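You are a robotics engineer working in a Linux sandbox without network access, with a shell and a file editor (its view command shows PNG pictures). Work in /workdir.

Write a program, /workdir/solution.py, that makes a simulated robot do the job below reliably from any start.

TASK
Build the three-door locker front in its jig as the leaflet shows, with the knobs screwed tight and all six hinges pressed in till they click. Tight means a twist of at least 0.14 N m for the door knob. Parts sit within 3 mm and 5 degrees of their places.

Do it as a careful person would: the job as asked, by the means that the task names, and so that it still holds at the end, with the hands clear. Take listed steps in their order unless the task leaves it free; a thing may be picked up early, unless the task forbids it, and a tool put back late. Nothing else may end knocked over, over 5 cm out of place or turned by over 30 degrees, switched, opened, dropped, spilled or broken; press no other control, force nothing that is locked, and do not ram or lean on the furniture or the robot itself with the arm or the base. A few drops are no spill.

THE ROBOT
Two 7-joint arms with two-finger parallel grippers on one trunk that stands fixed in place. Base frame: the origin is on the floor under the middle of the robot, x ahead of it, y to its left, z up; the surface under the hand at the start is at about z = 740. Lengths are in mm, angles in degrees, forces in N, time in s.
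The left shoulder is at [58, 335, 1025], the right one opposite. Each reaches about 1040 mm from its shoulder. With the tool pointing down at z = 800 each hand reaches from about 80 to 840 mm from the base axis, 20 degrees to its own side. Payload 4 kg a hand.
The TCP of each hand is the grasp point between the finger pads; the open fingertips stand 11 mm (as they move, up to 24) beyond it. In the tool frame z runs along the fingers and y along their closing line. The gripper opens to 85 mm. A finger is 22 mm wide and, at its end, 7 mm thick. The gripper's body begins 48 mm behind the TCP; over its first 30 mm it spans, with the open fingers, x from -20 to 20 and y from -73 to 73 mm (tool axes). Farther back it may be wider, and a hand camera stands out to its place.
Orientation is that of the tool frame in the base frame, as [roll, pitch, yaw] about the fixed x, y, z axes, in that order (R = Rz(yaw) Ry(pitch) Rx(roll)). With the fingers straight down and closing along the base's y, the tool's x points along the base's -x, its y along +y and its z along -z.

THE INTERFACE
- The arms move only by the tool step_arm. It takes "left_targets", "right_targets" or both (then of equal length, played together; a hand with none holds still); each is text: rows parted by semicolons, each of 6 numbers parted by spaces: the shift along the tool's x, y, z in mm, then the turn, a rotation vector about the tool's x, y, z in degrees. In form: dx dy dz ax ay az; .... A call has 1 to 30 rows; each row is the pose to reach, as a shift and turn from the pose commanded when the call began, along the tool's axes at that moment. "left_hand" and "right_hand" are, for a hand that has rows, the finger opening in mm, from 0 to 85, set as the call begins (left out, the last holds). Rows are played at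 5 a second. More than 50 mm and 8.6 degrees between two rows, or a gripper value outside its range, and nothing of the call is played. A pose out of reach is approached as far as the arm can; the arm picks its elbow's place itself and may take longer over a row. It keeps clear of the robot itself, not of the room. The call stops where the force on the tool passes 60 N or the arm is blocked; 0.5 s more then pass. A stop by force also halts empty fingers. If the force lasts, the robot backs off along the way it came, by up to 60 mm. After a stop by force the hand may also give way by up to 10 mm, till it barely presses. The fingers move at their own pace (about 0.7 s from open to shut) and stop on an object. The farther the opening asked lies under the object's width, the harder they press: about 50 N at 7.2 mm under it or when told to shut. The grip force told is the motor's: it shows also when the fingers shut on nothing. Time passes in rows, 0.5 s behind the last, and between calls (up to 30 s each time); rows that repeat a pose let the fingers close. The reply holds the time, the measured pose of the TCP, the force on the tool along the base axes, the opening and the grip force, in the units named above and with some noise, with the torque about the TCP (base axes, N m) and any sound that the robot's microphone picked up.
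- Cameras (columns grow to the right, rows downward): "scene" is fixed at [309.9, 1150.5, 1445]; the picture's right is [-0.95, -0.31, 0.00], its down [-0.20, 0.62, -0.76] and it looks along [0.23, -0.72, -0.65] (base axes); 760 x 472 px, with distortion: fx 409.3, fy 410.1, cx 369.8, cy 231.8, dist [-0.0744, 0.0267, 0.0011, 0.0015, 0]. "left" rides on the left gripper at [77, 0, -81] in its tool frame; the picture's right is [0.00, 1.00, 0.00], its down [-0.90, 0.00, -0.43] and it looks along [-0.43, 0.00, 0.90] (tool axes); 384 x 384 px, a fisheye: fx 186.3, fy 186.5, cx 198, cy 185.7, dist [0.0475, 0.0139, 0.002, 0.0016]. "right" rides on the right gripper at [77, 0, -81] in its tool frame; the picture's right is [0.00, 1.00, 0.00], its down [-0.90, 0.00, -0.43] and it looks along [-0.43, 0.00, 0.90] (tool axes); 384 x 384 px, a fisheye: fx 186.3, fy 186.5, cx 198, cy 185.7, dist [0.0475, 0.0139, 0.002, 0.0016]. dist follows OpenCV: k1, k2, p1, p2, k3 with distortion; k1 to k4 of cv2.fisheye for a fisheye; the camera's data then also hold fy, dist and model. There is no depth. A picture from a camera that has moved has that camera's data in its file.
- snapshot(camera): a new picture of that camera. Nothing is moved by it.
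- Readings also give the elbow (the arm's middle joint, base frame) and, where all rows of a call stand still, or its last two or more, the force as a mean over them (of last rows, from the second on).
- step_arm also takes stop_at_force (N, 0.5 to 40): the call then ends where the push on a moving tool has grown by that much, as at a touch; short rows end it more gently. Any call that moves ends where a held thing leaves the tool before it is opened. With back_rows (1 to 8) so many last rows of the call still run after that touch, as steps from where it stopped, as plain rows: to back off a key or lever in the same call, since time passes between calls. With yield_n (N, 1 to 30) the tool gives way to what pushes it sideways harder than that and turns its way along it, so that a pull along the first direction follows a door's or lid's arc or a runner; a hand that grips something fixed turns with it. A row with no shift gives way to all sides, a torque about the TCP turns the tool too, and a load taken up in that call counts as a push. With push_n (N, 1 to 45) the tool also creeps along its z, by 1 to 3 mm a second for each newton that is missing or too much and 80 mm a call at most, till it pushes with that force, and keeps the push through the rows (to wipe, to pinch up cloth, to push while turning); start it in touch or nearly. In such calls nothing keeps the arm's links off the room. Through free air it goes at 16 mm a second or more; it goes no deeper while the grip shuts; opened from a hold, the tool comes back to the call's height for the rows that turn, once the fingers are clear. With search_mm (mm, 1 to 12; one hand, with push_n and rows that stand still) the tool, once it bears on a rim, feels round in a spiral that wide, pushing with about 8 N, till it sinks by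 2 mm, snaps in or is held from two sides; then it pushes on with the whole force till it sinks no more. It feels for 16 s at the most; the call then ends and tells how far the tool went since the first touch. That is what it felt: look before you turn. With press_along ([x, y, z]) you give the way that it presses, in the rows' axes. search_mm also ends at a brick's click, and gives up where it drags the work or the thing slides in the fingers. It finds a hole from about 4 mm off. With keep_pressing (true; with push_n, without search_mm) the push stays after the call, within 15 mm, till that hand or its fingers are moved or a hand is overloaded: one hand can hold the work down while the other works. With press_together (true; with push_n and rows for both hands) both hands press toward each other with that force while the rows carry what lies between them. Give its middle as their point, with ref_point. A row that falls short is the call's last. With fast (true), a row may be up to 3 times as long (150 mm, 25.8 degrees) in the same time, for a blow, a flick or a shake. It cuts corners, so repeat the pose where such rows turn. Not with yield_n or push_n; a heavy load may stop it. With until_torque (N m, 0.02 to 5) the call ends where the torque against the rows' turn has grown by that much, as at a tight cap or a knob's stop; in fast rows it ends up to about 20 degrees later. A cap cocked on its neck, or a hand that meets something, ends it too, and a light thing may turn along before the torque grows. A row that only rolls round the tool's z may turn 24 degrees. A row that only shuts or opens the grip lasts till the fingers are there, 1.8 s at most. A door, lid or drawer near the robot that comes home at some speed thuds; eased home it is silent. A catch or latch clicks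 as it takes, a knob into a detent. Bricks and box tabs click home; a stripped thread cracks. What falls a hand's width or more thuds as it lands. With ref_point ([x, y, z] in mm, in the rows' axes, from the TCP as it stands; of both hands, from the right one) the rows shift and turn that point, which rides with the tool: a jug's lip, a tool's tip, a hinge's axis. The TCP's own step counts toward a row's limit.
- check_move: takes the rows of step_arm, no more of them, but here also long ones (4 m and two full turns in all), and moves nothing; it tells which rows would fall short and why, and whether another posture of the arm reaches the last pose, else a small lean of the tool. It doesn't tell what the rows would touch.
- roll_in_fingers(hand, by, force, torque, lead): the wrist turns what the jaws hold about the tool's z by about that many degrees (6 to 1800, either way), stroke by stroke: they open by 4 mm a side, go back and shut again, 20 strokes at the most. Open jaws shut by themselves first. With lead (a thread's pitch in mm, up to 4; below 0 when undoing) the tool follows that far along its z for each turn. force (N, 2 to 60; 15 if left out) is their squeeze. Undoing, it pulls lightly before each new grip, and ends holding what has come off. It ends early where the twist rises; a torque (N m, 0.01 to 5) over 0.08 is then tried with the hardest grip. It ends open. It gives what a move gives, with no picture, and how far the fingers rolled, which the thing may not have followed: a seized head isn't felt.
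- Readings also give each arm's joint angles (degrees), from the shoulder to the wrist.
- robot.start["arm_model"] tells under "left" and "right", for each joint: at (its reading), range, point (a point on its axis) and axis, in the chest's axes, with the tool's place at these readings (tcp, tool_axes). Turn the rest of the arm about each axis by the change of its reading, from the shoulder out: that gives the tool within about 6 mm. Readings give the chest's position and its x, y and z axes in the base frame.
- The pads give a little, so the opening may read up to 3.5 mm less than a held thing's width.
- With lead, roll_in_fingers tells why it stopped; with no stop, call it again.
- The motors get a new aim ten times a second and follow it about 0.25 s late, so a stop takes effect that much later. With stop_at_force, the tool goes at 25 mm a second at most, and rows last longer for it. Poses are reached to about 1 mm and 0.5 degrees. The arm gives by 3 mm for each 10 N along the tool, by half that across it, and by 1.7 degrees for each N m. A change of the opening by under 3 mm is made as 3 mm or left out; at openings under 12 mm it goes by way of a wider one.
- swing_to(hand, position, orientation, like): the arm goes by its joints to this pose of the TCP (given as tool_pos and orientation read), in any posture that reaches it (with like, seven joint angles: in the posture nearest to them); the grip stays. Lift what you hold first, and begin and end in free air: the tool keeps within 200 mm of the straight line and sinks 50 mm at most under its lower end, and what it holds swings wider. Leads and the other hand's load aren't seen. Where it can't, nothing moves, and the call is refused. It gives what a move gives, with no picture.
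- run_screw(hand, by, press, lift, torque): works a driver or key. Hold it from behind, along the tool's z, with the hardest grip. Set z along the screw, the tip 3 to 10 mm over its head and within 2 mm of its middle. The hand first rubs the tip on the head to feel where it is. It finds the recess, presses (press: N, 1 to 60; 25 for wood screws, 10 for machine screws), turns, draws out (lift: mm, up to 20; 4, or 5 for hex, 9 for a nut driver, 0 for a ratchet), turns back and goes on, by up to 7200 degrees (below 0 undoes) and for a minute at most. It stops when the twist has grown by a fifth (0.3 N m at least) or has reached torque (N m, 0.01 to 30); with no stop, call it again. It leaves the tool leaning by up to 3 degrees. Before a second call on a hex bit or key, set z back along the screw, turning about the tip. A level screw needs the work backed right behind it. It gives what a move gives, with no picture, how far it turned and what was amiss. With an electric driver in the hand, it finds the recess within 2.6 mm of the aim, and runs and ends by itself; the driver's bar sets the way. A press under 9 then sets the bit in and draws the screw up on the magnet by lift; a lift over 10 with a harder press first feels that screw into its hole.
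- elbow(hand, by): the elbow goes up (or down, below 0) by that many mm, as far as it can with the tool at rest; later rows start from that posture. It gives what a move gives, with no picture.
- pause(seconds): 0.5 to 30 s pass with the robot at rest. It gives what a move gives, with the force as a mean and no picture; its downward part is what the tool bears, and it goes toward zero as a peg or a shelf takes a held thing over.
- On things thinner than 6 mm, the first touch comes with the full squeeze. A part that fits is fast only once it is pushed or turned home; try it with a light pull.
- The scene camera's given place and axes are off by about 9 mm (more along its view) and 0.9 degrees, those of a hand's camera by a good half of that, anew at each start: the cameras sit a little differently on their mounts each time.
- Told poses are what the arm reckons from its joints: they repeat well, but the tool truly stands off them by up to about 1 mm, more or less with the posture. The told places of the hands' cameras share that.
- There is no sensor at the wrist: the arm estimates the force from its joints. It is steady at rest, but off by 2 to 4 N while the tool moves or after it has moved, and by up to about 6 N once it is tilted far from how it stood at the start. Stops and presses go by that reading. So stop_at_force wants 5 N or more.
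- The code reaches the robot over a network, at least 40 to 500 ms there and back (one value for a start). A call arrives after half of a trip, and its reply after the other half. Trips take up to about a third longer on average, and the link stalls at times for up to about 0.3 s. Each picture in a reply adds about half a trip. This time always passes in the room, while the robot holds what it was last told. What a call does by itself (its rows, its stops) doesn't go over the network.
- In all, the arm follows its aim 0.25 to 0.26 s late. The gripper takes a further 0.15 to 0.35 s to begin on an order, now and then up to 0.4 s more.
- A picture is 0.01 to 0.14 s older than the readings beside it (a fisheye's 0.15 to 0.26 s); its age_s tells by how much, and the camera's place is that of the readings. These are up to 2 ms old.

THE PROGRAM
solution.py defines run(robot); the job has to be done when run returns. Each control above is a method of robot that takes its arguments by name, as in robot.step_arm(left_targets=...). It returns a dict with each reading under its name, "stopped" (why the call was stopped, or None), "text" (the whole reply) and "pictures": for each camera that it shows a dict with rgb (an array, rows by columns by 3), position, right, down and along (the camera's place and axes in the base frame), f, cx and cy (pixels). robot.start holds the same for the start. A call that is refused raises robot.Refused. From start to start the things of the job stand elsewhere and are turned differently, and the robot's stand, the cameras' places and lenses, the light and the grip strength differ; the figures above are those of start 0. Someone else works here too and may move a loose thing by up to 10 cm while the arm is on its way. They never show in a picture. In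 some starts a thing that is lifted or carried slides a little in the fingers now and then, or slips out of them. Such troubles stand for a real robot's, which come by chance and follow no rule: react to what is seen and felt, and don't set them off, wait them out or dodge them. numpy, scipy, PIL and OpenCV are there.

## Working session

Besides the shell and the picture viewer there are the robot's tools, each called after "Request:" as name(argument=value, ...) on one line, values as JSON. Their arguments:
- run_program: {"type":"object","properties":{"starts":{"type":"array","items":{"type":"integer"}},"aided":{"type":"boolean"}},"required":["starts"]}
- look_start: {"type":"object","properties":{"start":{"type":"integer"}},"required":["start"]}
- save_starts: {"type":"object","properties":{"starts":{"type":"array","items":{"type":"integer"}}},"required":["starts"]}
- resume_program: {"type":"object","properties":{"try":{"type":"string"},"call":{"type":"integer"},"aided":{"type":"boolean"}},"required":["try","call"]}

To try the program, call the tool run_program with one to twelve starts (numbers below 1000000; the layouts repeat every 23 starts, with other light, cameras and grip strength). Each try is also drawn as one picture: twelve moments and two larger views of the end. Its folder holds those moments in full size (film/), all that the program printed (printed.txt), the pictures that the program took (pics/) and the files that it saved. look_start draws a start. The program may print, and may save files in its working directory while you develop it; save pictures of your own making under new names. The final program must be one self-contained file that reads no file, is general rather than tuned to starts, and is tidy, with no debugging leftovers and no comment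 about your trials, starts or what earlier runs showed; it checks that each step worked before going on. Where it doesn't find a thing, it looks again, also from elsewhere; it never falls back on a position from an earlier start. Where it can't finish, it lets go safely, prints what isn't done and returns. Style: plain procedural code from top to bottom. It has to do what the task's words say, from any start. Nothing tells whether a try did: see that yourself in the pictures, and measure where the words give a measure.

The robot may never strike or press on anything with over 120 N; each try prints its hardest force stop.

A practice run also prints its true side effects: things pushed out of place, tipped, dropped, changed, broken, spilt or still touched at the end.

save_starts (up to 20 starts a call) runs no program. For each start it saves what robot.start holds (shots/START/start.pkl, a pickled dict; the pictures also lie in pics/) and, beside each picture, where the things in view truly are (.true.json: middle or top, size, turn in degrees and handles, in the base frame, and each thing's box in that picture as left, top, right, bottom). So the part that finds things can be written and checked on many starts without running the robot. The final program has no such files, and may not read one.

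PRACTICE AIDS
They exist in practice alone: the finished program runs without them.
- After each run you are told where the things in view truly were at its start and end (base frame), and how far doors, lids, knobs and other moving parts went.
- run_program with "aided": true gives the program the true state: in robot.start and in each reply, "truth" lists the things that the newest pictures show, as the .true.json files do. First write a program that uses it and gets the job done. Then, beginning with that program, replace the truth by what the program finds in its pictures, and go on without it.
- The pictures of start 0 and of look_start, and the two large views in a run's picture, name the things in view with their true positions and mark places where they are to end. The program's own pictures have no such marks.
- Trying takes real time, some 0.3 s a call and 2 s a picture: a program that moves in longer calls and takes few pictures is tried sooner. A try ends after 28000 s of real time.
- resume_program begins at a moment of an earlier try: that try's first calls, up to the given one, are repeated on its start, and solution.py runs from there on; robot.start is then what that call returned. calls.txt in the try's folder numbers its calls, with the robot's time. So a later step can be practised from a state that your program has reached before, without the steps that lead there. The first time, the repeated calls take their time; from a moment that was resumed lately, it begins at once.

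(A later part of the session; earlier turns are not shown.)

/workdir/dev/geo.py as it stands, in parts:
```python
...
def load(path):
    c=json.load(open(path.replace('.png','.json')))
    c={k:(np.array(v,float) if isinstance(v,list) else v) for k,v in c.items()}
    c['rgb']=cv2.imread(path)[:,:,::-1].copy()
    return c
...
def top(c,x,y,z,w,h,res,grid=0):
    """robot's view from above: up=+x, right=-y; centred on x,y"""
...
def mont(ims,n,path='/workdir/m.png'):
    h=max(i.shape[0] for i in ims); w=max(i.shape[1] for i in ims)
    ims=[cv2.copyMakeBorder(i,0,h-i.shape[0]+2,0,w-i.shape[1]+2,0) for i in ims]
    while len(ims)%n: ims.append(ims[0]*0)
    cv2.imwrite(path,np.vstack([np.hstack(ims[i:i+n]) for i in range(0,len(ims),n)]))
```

View /workdir/m.png

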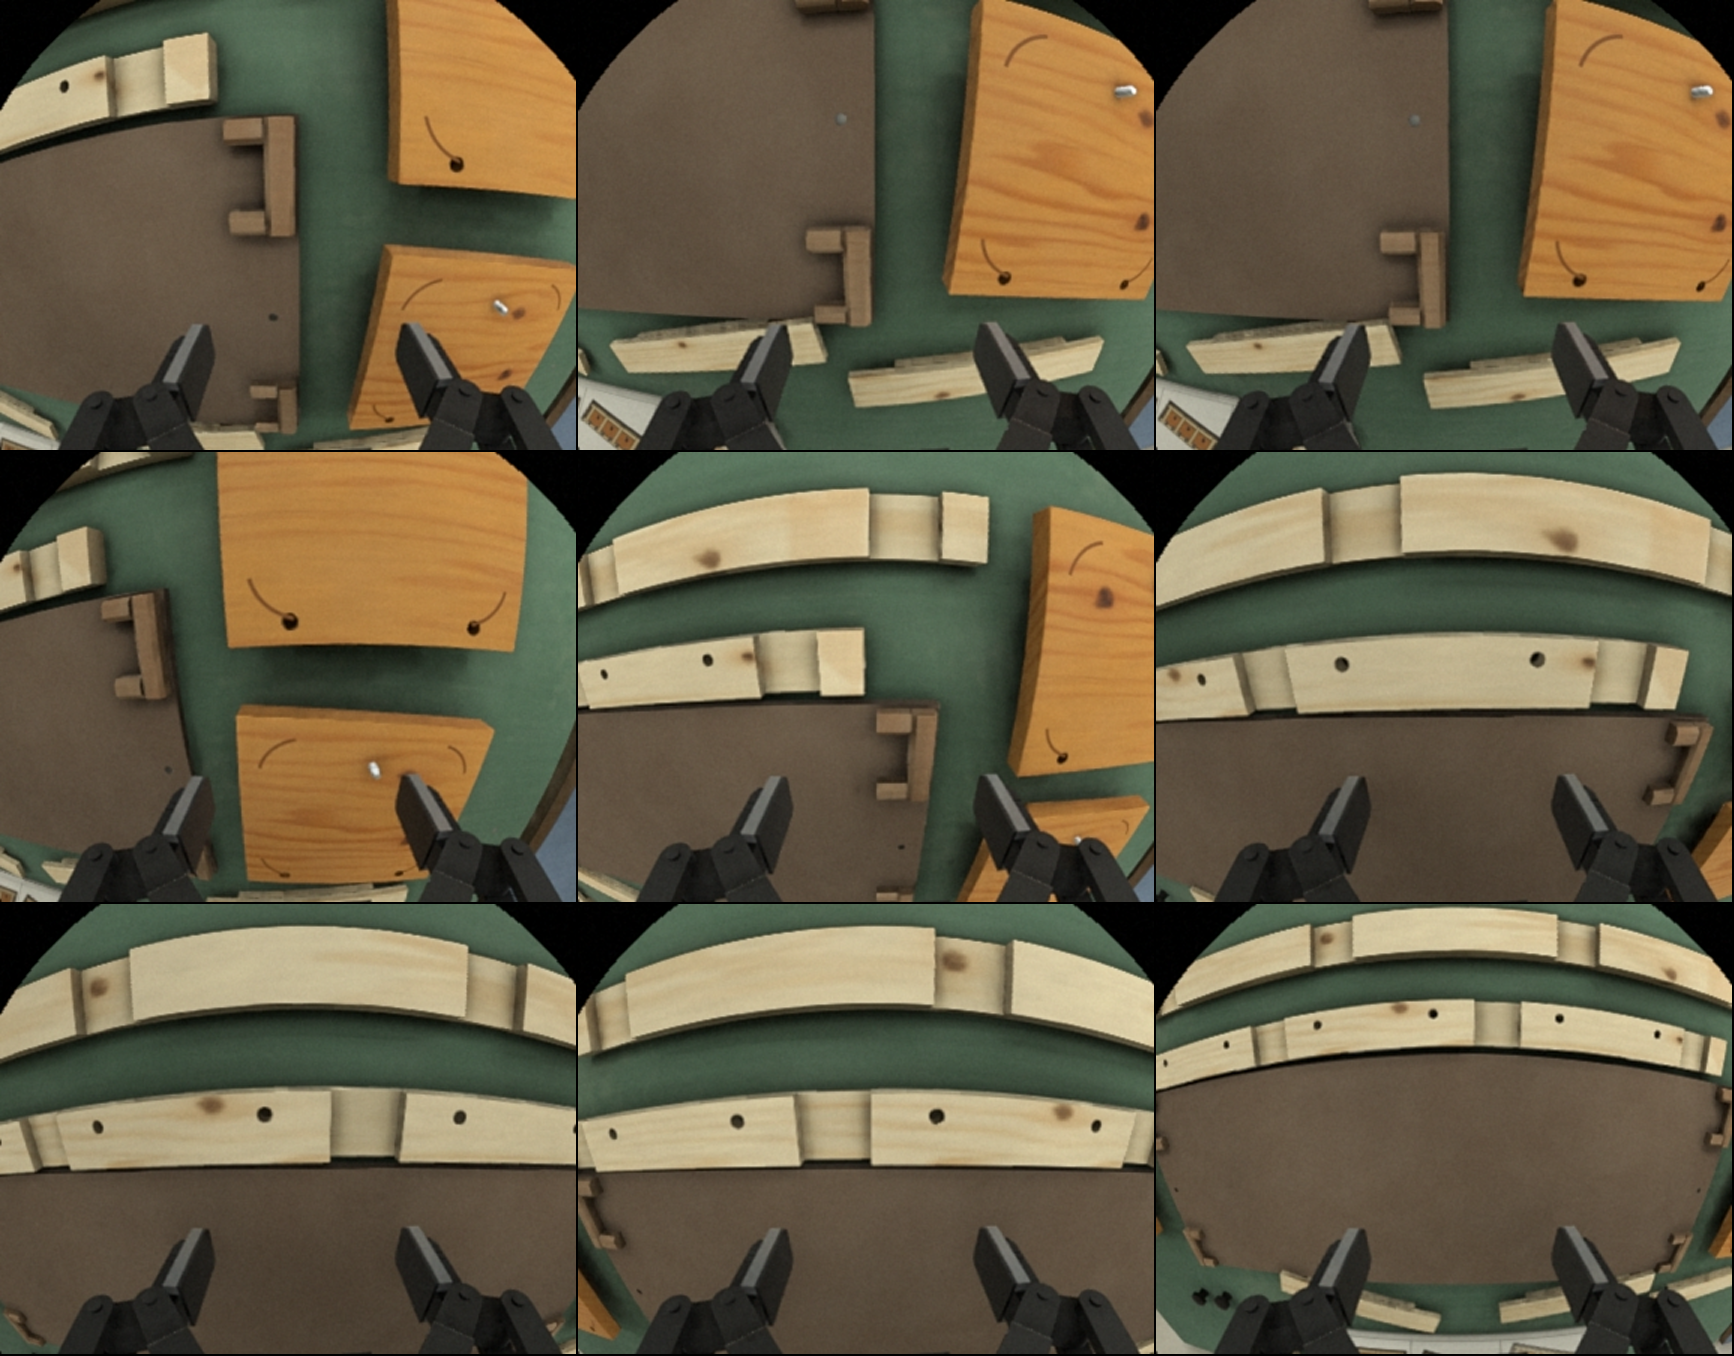

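View /workdir/m2.png

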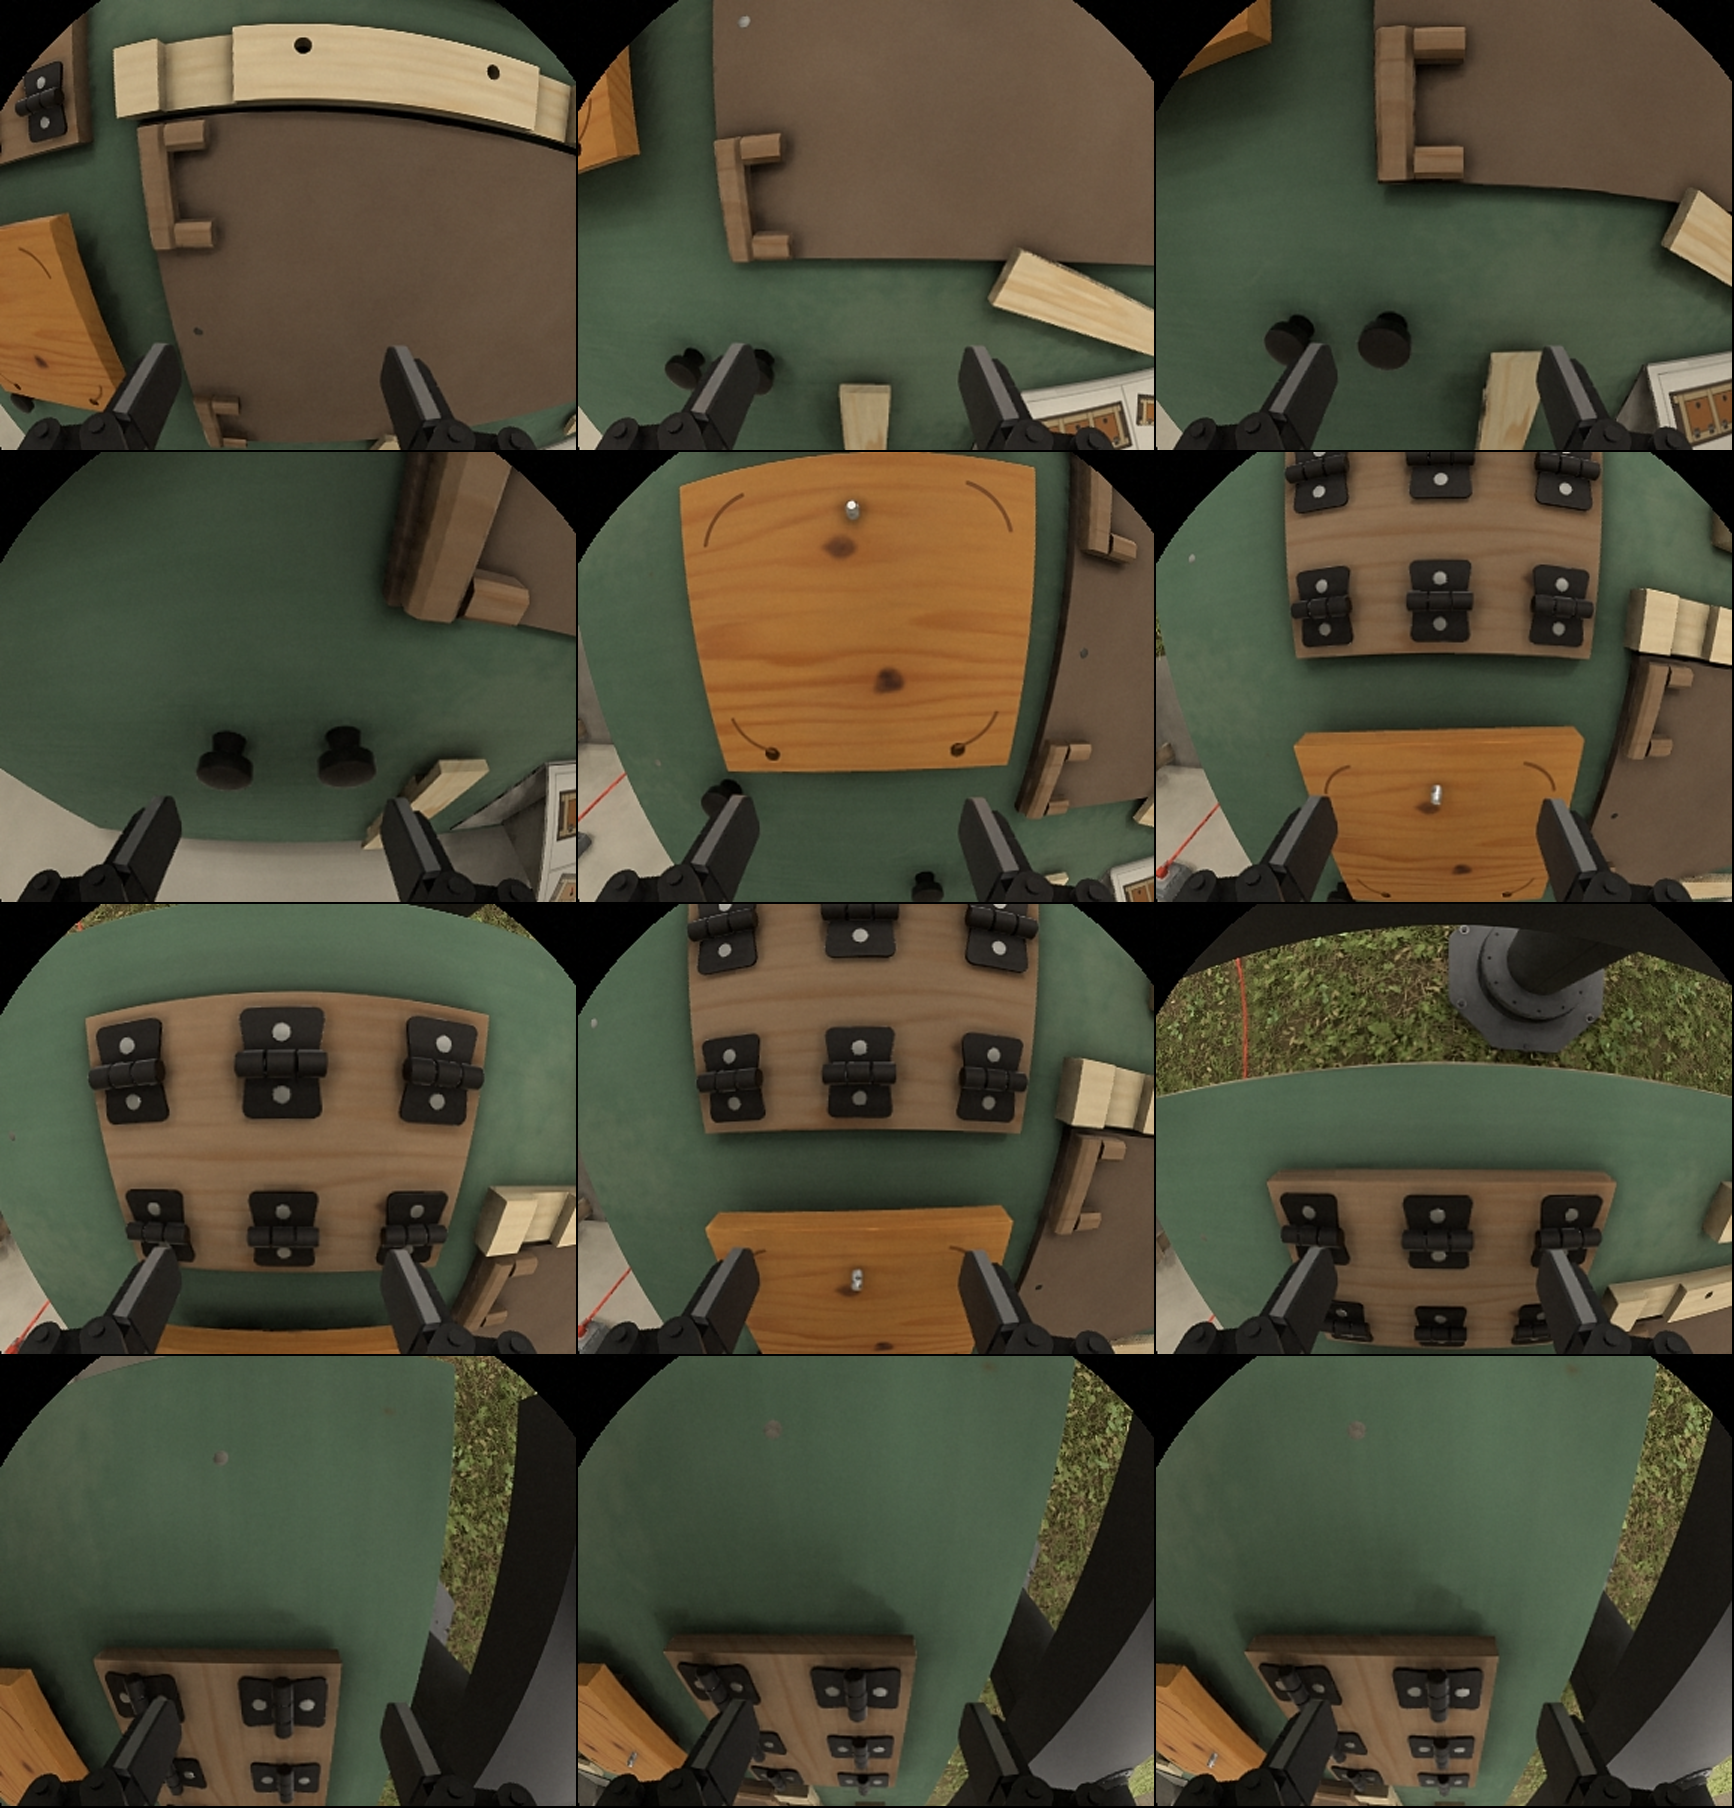

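```bash
cd /workdir; cat > dev/v1.py <<'E'
import sys,glob; sys.path.insert(0,'dev')
from geo import *
fs=sorted(glob.glob('runs/006_start0/pics/*.png'))[3:]
C=[load(f) for f in fs]
E
python3 - <<'E'
exec(open('dev/v1.py').read())
ims=[top(C[0],450,590,752,100,100,0.2,10),top(C[4],450,590,752,100,100,0.2,10),top(C[1],640,590,752,100,100,0.2,10),
top(C[9],450,-80,752,100,100,0.2,10),top(C[10],640,-80,752,100,100,0.2,10),top(C[11],640,-80,752,100,100,0.2,10)]
mont(ims,3)
ims=[top(C[9],397,-20,758,200,60,0.2,10),top(C[7],397,150,758,200,60,0.2,10),top(C[6],397,300,758,200,60,0.2,10),top(C[5],397,480,758,200,60,0.2,10)]
mont(ims,1,'m2.png')
E
```

```text
(no output)
```

View /workdir/m.png

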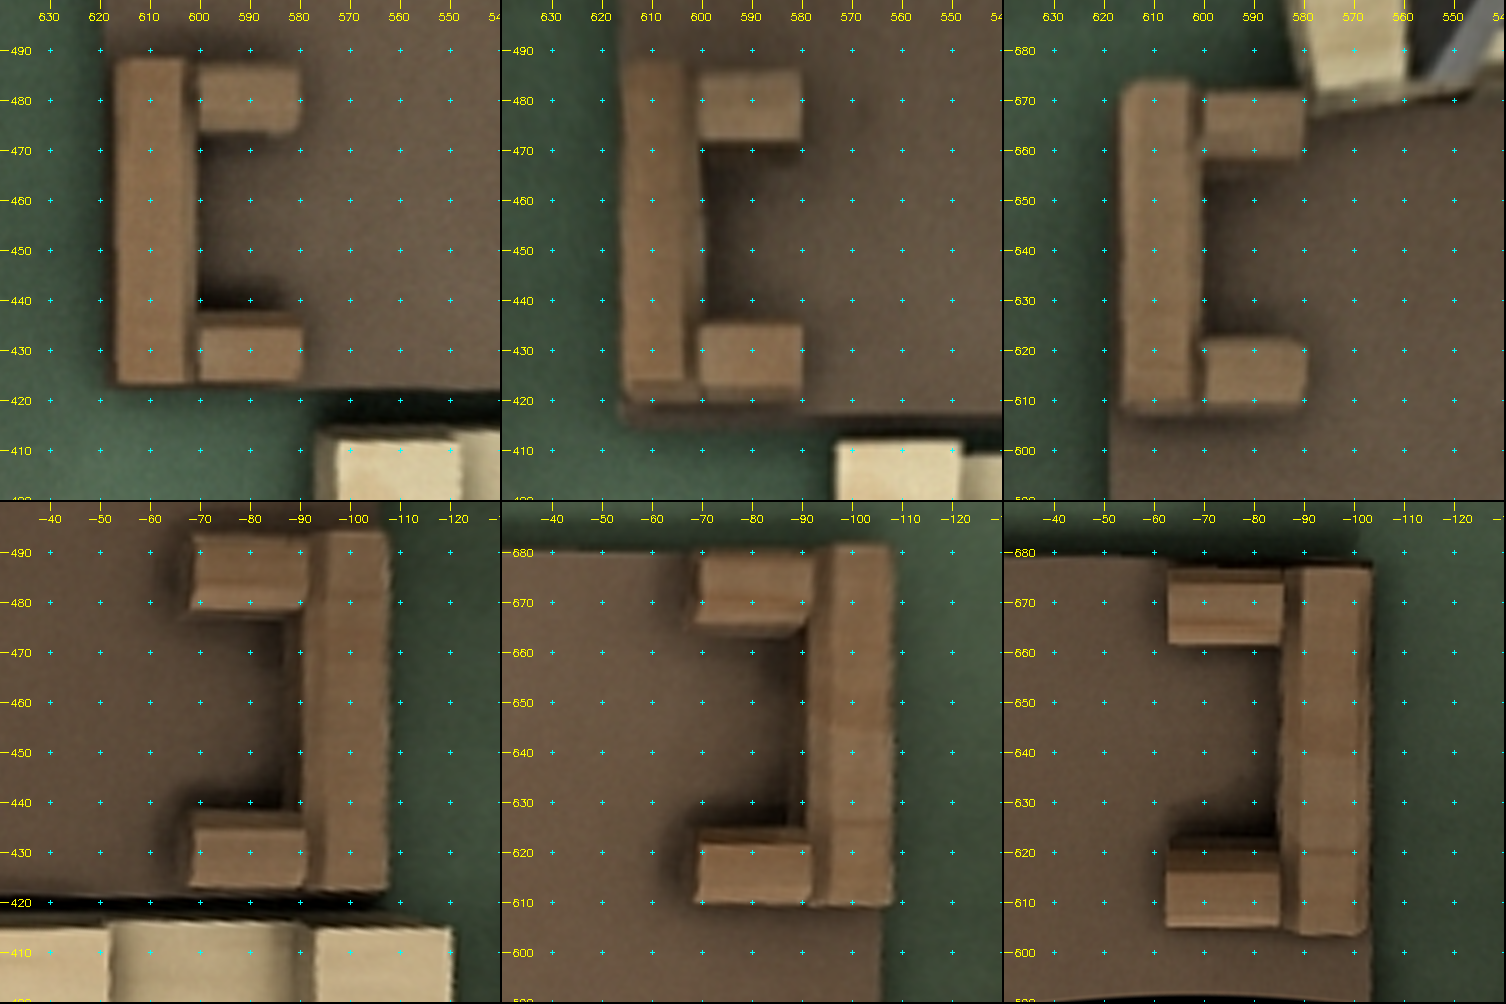

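View /workdir/m2.png

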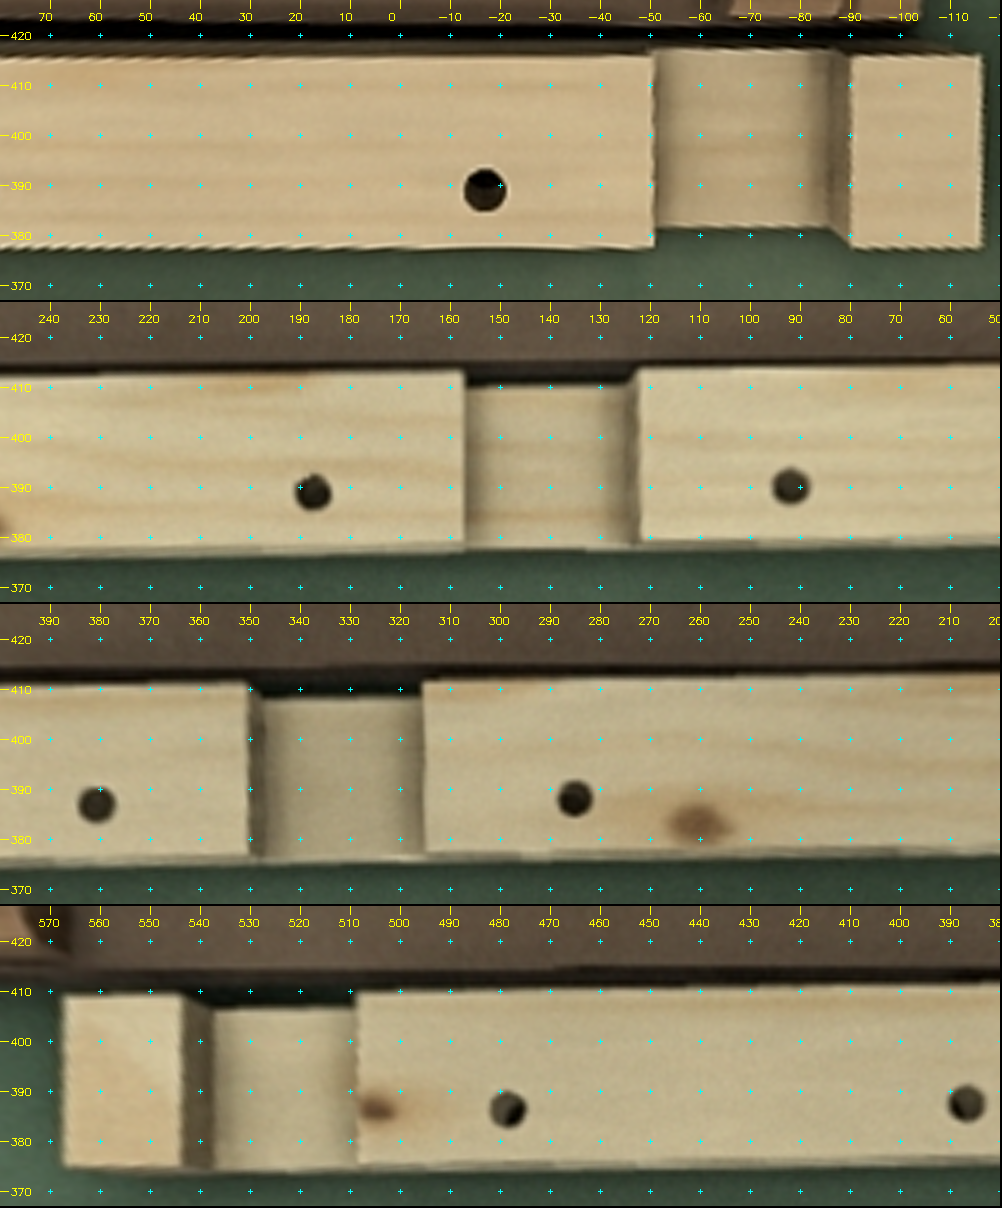

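```bash
cd /workdir; cat > dev/lib0.py <<'E'
import numpy as np, pickle, time
from scipy.spatial.transform import Rotation as Rot
S={}
SH={'left':np.array([58,335,1025.]),'right':np.array([58,-335,1025.])}
DOWN=np.diag([-1.,1,-1])
def rz(a): return Rot.from_euler('z',a,degrees=True).as_matrix()
def ori(yaw,lean=(0,0)):
    "lean: horizontal vector (deg) toward which the fingers point"
    return Rot.from_rotvec([lean[1],-lean[0],0],degrees=True).as_matrix()@rz(yaw)@DOWN
def pose(h):
    r=S['r']; return np.array(r[h+'_tool_pos'],float),Rot.from_euler('xyz',r[h+'_orientation'],degrees=True).as_matrix()
def call(name,**kw):
    r=getattr(S['robot'],name)(**kw)
    if 'left_tool_pos' in r: S['r']=r
    return r
def rep(h,tag=''):
    r=S['r']; print(tag,'t',r['t'],r[h+'_tool_pos'],r[h+'_orientation'],'F',r[h+'_wrist_force'],'M',r[h+'_moment'],'w',r[h+'_width'],r[h+'_grasp_force'],'J',r[h+'_joint angles'],r['stopped'],[l for l in r['text'].split('\n') if not l.startswith(('left','right','chest','t:'))])
def go(h,p,yaw=None,lean=(0,0),w=None,step=40,hold=0,**kw):
    p=np.array(p,float); y0,l0=S[h]
    yaw=y0 if yaw is None else yaw; lean=np.array(lean,float)
    p0,R0=pose(h)
    n=int(max(1,np.ceil(np.linalg.norm(p-p0)/step),np.ceil((abs(yaw-y0)+np.linalg.norm(lean-l0))/7.5)))
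    ps=[(p0+(p-p0)*k/n,ori(y0+(yaw-y0)*k/n,l0+(lean-l0)*k/n)) for k in range(1,n+1)]
    ps+=[ps[-1]]*hold
    if w is not None: kw[h+'_hand']=w
    while ps:
        p0,R0=pose(h)
        rows=';'.join(' '.join('%.2f'%v for v in np.r_[R0.T@(a-p0),Rot.from_matrix(R0.T@b).as_rotvec(degrees=True)]) for a,b in ps[:20])
        ps=ps[20:]
        r=call('step_arm',**{h+'_targets':rows},**kw)
        if r['stopped']: break
    S[h]=(yaw,lean)
    return r
def rel(h,d,a=(0,0,0),n=1,hold=0,w=None,**kw):
    p0,R0=pose(h); d=R0.T@np.array(d,float); a=R0.T@np.array(a,float)
    rows=';'.join(' '.join('%.3f'%v for v in np.r_[d,a]*min(k,n)/n) for k in range(1,n+hold+1))
    if w is not None: kw[h+'_hand']=w
    return call('step_arm',**{h+'_targets':rows},**kw)
def grip(h,w): return rel(h,(0,0,0),w=w)
def snap(h,tag=''):
    call('pause',seconds=0.5)
    r=call('snapshot',camera=h); c=dict(r['pictures'][h]); c['tool']=pose(h); c['hand']=h; c['tag']=tag; c['w']=S['r'][h+'_width']; c['truth']=r.get('truth')
    S['pics'].append(c); return c
def run(robot):
    S.update(robot=robot,r=robot.start,pics=[])
    for h in SH:
        R=pose(h)[1]@DOWN; y=np.degrees(np.arctan2(R[1,0],R[0,0])); z=-R[:,2]
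        if h=='left' and y<-30: y+=360
        if h=='right' and y>30: y-=360
        S[h]=(y,np.degrees(z[:2]))
    try: main()
    finally: pickle.dump(S['pics'],open('pics.pkl','wb'))
E
cat > dev/e1.py <<'E'
def around(h,c,z,yaw,pit=0,tag=''):
    "camera at height z looking at c, 10 deg off"
    d=rz(yaw)[:2,0]; R=ori(yaw,d*pit)
    cam=np.r_[np.array(c[:2])-d*(z-c[2])*np.tan(np.radians(pit+3)),z]
    go(h,cam-R@np.array([77,0,-81.]),yaw,d*pit); snap(h,tag); rep(h,tag)
def main():
    h='right'
    go(h,[500,-218,950],-40)
    for yaw,z,pit in [(-40,930,0),(-90,930,0),(-135,980,0),(-180,930,0),(-225,930,25),(-270,930,0),(-270,1000,-15)]:
        around(h,[540,-218,780],z,yaw,pit,'door')
    for yaw,z,pit in [(-270,870,0),(-180,870,0),(-90,870,0),(-90,860,25),(-45,860,25)]:
        around(h,[362,-218,755],z,yaw,pit,'tray')
    go(h,[450,-80,900],-90)
    for c in ([457,-80,760],[643,-80,760]):
      for yaw,z,pit in [(-90,880,0),(-90,870,25),(-180,880,0),(-270,880,0),(-270,870,25)]:
        around(h,c,z,yaw,pit,'pocket')
    go(h,[650,-330,900],-90)
    around(h,[662,-323,750],860,-90,0,'knob')
    go(h,[650,-400,900],-270)
    around(h,[662,-323,750],800,-270,50,'knob')
    around(h,[540,-218,780],830,-270,60,'doorside')
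    go(h,[400,-420,900],-180)
    for w in (85,60,45,30,15,5,0):
        go(h,[400,-400,775],-180,w=w); rel(h,(0,0,0),hold=4); rep(h,'free')
        rel(h,(0,0,-30),n=25,stop_at_force=6); call('pause',seconds=0.6); rep(h,'touch%d'%w)
    go(h,[400,-400,800],-180)
    for d in [(0.3,0,0)]*5+[(-0.3,0,0)]*5+[(0,0.3,0)]*4+[(0,-0.3,0)]*4:
        rel(h,d); rep(h,str(d))
    h='left'
    go(h,[500,500,950],90)
    for yaw,z,pit in [(90,930,0),(135,980,0),(180,930,0),(225,930,25),(270,930,0),(315,1000,-15)]:
        around(h,[380,738,780],z,yaw,pit,'door')
    for c in ([457,595,760],[643,595,760]):
      for yaw,z,pit in [(270,880,0),(270,870,25),(180,880,0),(90,880,0),(90,870,25)]:
        around(h,c,z,yaw,pit,'pocket')
    around(h,[711,468,758],900,90,0,'stile')
    around(h,[711,468,758],900,180,0,'stile')
    for y in (530,380,233,80,-60):
        around(h,[380,y,758],900,180,0,'rail')
E
cat dev/lib0.py dev/e1.py > solution.py
```

```text
(no output)
```

Request:
run_program(starts=[0])

```text
start 0: the program ran to its end; ended at 270 s after 201 calls; force stops 0; side effects: none; picture: runs/007_start0/film.png
truly, at the start (base frame, mm): plain rail middle [321.0, 298.0, 749.0], turned -90.0 degrees; drilled rail middle [397.0, 233.0, 749.0], turned -90.0 degrees; stile middle [732.0, 708.0, 749.0], turned -174.0 degrees; stile middle [711.0, 468.0, 749.0], turned 10.0 degrees; stile middle [720.0, 168.0, 749.0], turned -18.0 degrees; stile middle [886.0, -20.0, 749.0], turned 89.0 degrees; locker door middle [380.0, 738.0, 777.0], turned -88.0 degrees; locker door middle [570.0, 738.0, 777.0], turned -93.0 degrees; locker door middle [540.0, -218.0, 777.0], turned -88.0 degrees; door knob middle [766.0, -160.0, 753.0], turned -52.0 degrees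; door knob middle [762.0, -97.0, 753.0], turned -121.0 degrees; door knob middle [662.0, -323.0, 753.0], turned -86.0 degrees; knock-in hinge middle [325.0, -156.0, 755.0], turned -90.0 degrees; knock-in hinge middle [325.0, -218.0, 755.0], turned -90.0 degrees; knock-in hinge middle [325.0, -280.0, 755.0], turned -90.0 degrees; knock-in hinge middle [399.0, -156.0, 755.0], turned -90.0 degrees
truly, at the end (base frame, mm): plain rail middle [321.0, 298.0, 749.0], turned -90.0 degrees; drilled rail middle [397.0, 233.0, 749.0], turned -90.0 degrees; stile middle [732.0, 708.0, 749.0], turned -174.0 degrees; stile middle [711.0, 468.0, 749.0], turned 10.0 degrees; stile middle [720.0, 168.0, 749.0], turned -18.0 degrees; stile middle [886.0, -20.0, 749.0], turned 89.0 degrees; locker door middle [380.0, 738.0, 777.0], turned -88.0 degrees; locker door middle [570.0, 738.0, 777.0], turned -93.0 degrees; locker door middle [540.0, -218.0, 777.0], turned -88.0 degrees; door knob middle [766.0, -160.0, 753.0], turned -52.0 degrees; door knob middle [762.0, -97.0, 753.0], turned -121.0 degrees; door knob middle [662.0, -323.0, 753.0], turned -86.0 degrees; knock-in hinge middle [325.0, -156.0, 755.0], turned -90.0 degrees; knock-in hinge middle [325.0, -218.0, 755.0], turned -90.0 degrees; knock-in hinge middle [325.0, -280.0, 755.0], turned -90.0 degrees; knock-in hinge middle [399.0, -156.0, 755.0], turned -90.0 degrees
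 85.1 0.0 J [-36.6, 44.8, 8.1, 88.1, -25.6, 67.3, -32.6] None []
pocket t 216.4 [386.7, 594.6, 799.2] [179.9, 0.0, 0.3] F [-0.6, -0.7, 0.1] M [0.24, 0.05, -0.01] w 85.1 0.1 J [-43.0, 35.5, -5.3, 110.1, 5.2, 34.6, 34.1] None []
pocket t 220.7 [457.4, 666.1, 798.5] [180.0, -0.1, -90.4] F [-0.3, -1.0, -0.1] M [0.13, -0.06, 0.11] w 85.1 0.1 J [-57.6, 48.6, -29.7, 88.7, 28.6, 50.5, 108.2] None []
pocket t 223.4 [457.0, 640.0, 829.9] [180.0, 25.1, -89.7] F [-0.4, 0.8, -0.4] M [0.06, 0.05, 0.19] w 85.1 0.2 J [-31.2, 37.0, -9.8, 107.0, 51.9, 37.7, 71.1] None []
pocket t 231.5 [642.7, 524.3, 799.3] [-180.0, 0.3, 89.9] F [1.0, 0.5, -1.2] M [-0.1, 0.17, 0.05] w 85.1 0.0 J [-11.5, 55.0, 15.5, 66.2, -14.9, 60.7, -62.0] None []
pocket t 234.1 [642.5, 549.4, 828.9] [179.8, 24.7, 89.9] F [0.9, -0.7, -0.5] M [0.08, 0.05, -0.07] w 85.1 0.1 J [-29.4, 64.2, 5.3, 43.8, -25.6, 86.3, -52.8] None []
pocket t 239.3 [572.7, 595.0, 798.8] [180.0, -0.1, 0.0] F [0.5, 0.9, -0.5] M [0.07, -0.03, 0.05] w 85.1 0.1 J [-30.5, 50.4, -5.7, 76.0, 5.4, 53.7, 23.7] None []
pocket t 243.6 [642.8, 666.0, 798.8] [179.8, -0.1, -89.9] F [1.5, 0.3, -0.9] M [0.08, 0.37, 0.1] w 85.1 0.0 J [-38.0, 66.0, -25.1, 44.8, 23.8, 73.1, 109.7] None []
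pocket t 246.3 [643.2, 640.5, 829.6] [-179.7, 25.0, -90.0] F [-0.3, -0.5, -0.3] M [0.1, 0.03, 0.2] w 85.1 0.1 J [-22.3, 54.6, -10.6, 67.0, 39.4, 57.6, 85.4] None []
stile t 249.8 [711.0, 537.7, 818.8] [179.8, 0.0, -90.0] F [-1.8, -1.3, 0.1] M [0.36, -0.21, 0.06] w 85.1 0.1 J [-24.4, 66.5, -23.8, 39.2, 22.3, 77.4, 99.2] None []
stile t 254.8 [641.9, 467.8, 818.5] [-179.9, 0.0, -0.1] F [1.0, 0.1, 1.4] M [-0.04, 0.23, 0.15] w 85.1 0.0 J [-16.6, 51.5, -6.5, 69.3, 6.1, 59.5, 9.6] None []
rail t 258.4 [309.9, 528.6, 819.0] [-180.0, 0.0, -0.1] F [0.5, -0.4, -0.6] M [0.1, 0.1, 0.1] w 85.1 0.1 J [-45.0, 25.0, -8.1, 127.8, 7.4, 27.6, 31.2] None []
rail t 261.1 [311.0, 380.3, 819.3] [180.0, 0.0, 0.4] F [0.6, 1.3, -0.8] M [-0.11, 0.06, 0.02] w 85.1 0.1 J [-16.6, 19.8, -6.3, 138.8, 5.9, 21.6, 4.8] None []
rail t 263.7 [309.7, 232.5, 819.7] [-179.9, 0.0, -0.1] F [1.4, -0.5, -0.1] M [0.22, 0.28, 0.19] w 85.1 0.1 J [17.7, 20.6, -4.3, 136.7, 4.2, 22.8, -25.5] None []
rail t 267.1 [310.9, 80.8, 819.5] [179.7, 0.2, 0.0] F [1.3, -0.4, -1.1] M [0.15, 0.22, 0.01] w 85.1 0.0 J [41.9, 27.3, -3.2, 121.9, 2.2, 30.7, -46.6] None []
rail t 269.7 [310.7, -59.8, 819.0] [-179.9, -0.3, 0.0] F [-1.0, -2.1, -0.4] M [0.45, -0.11, 0.16] w 85.1 0.1 J [55.4, 36.9, -2.8, 101.0, 3.0, 42.1, -59.9] None []
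```

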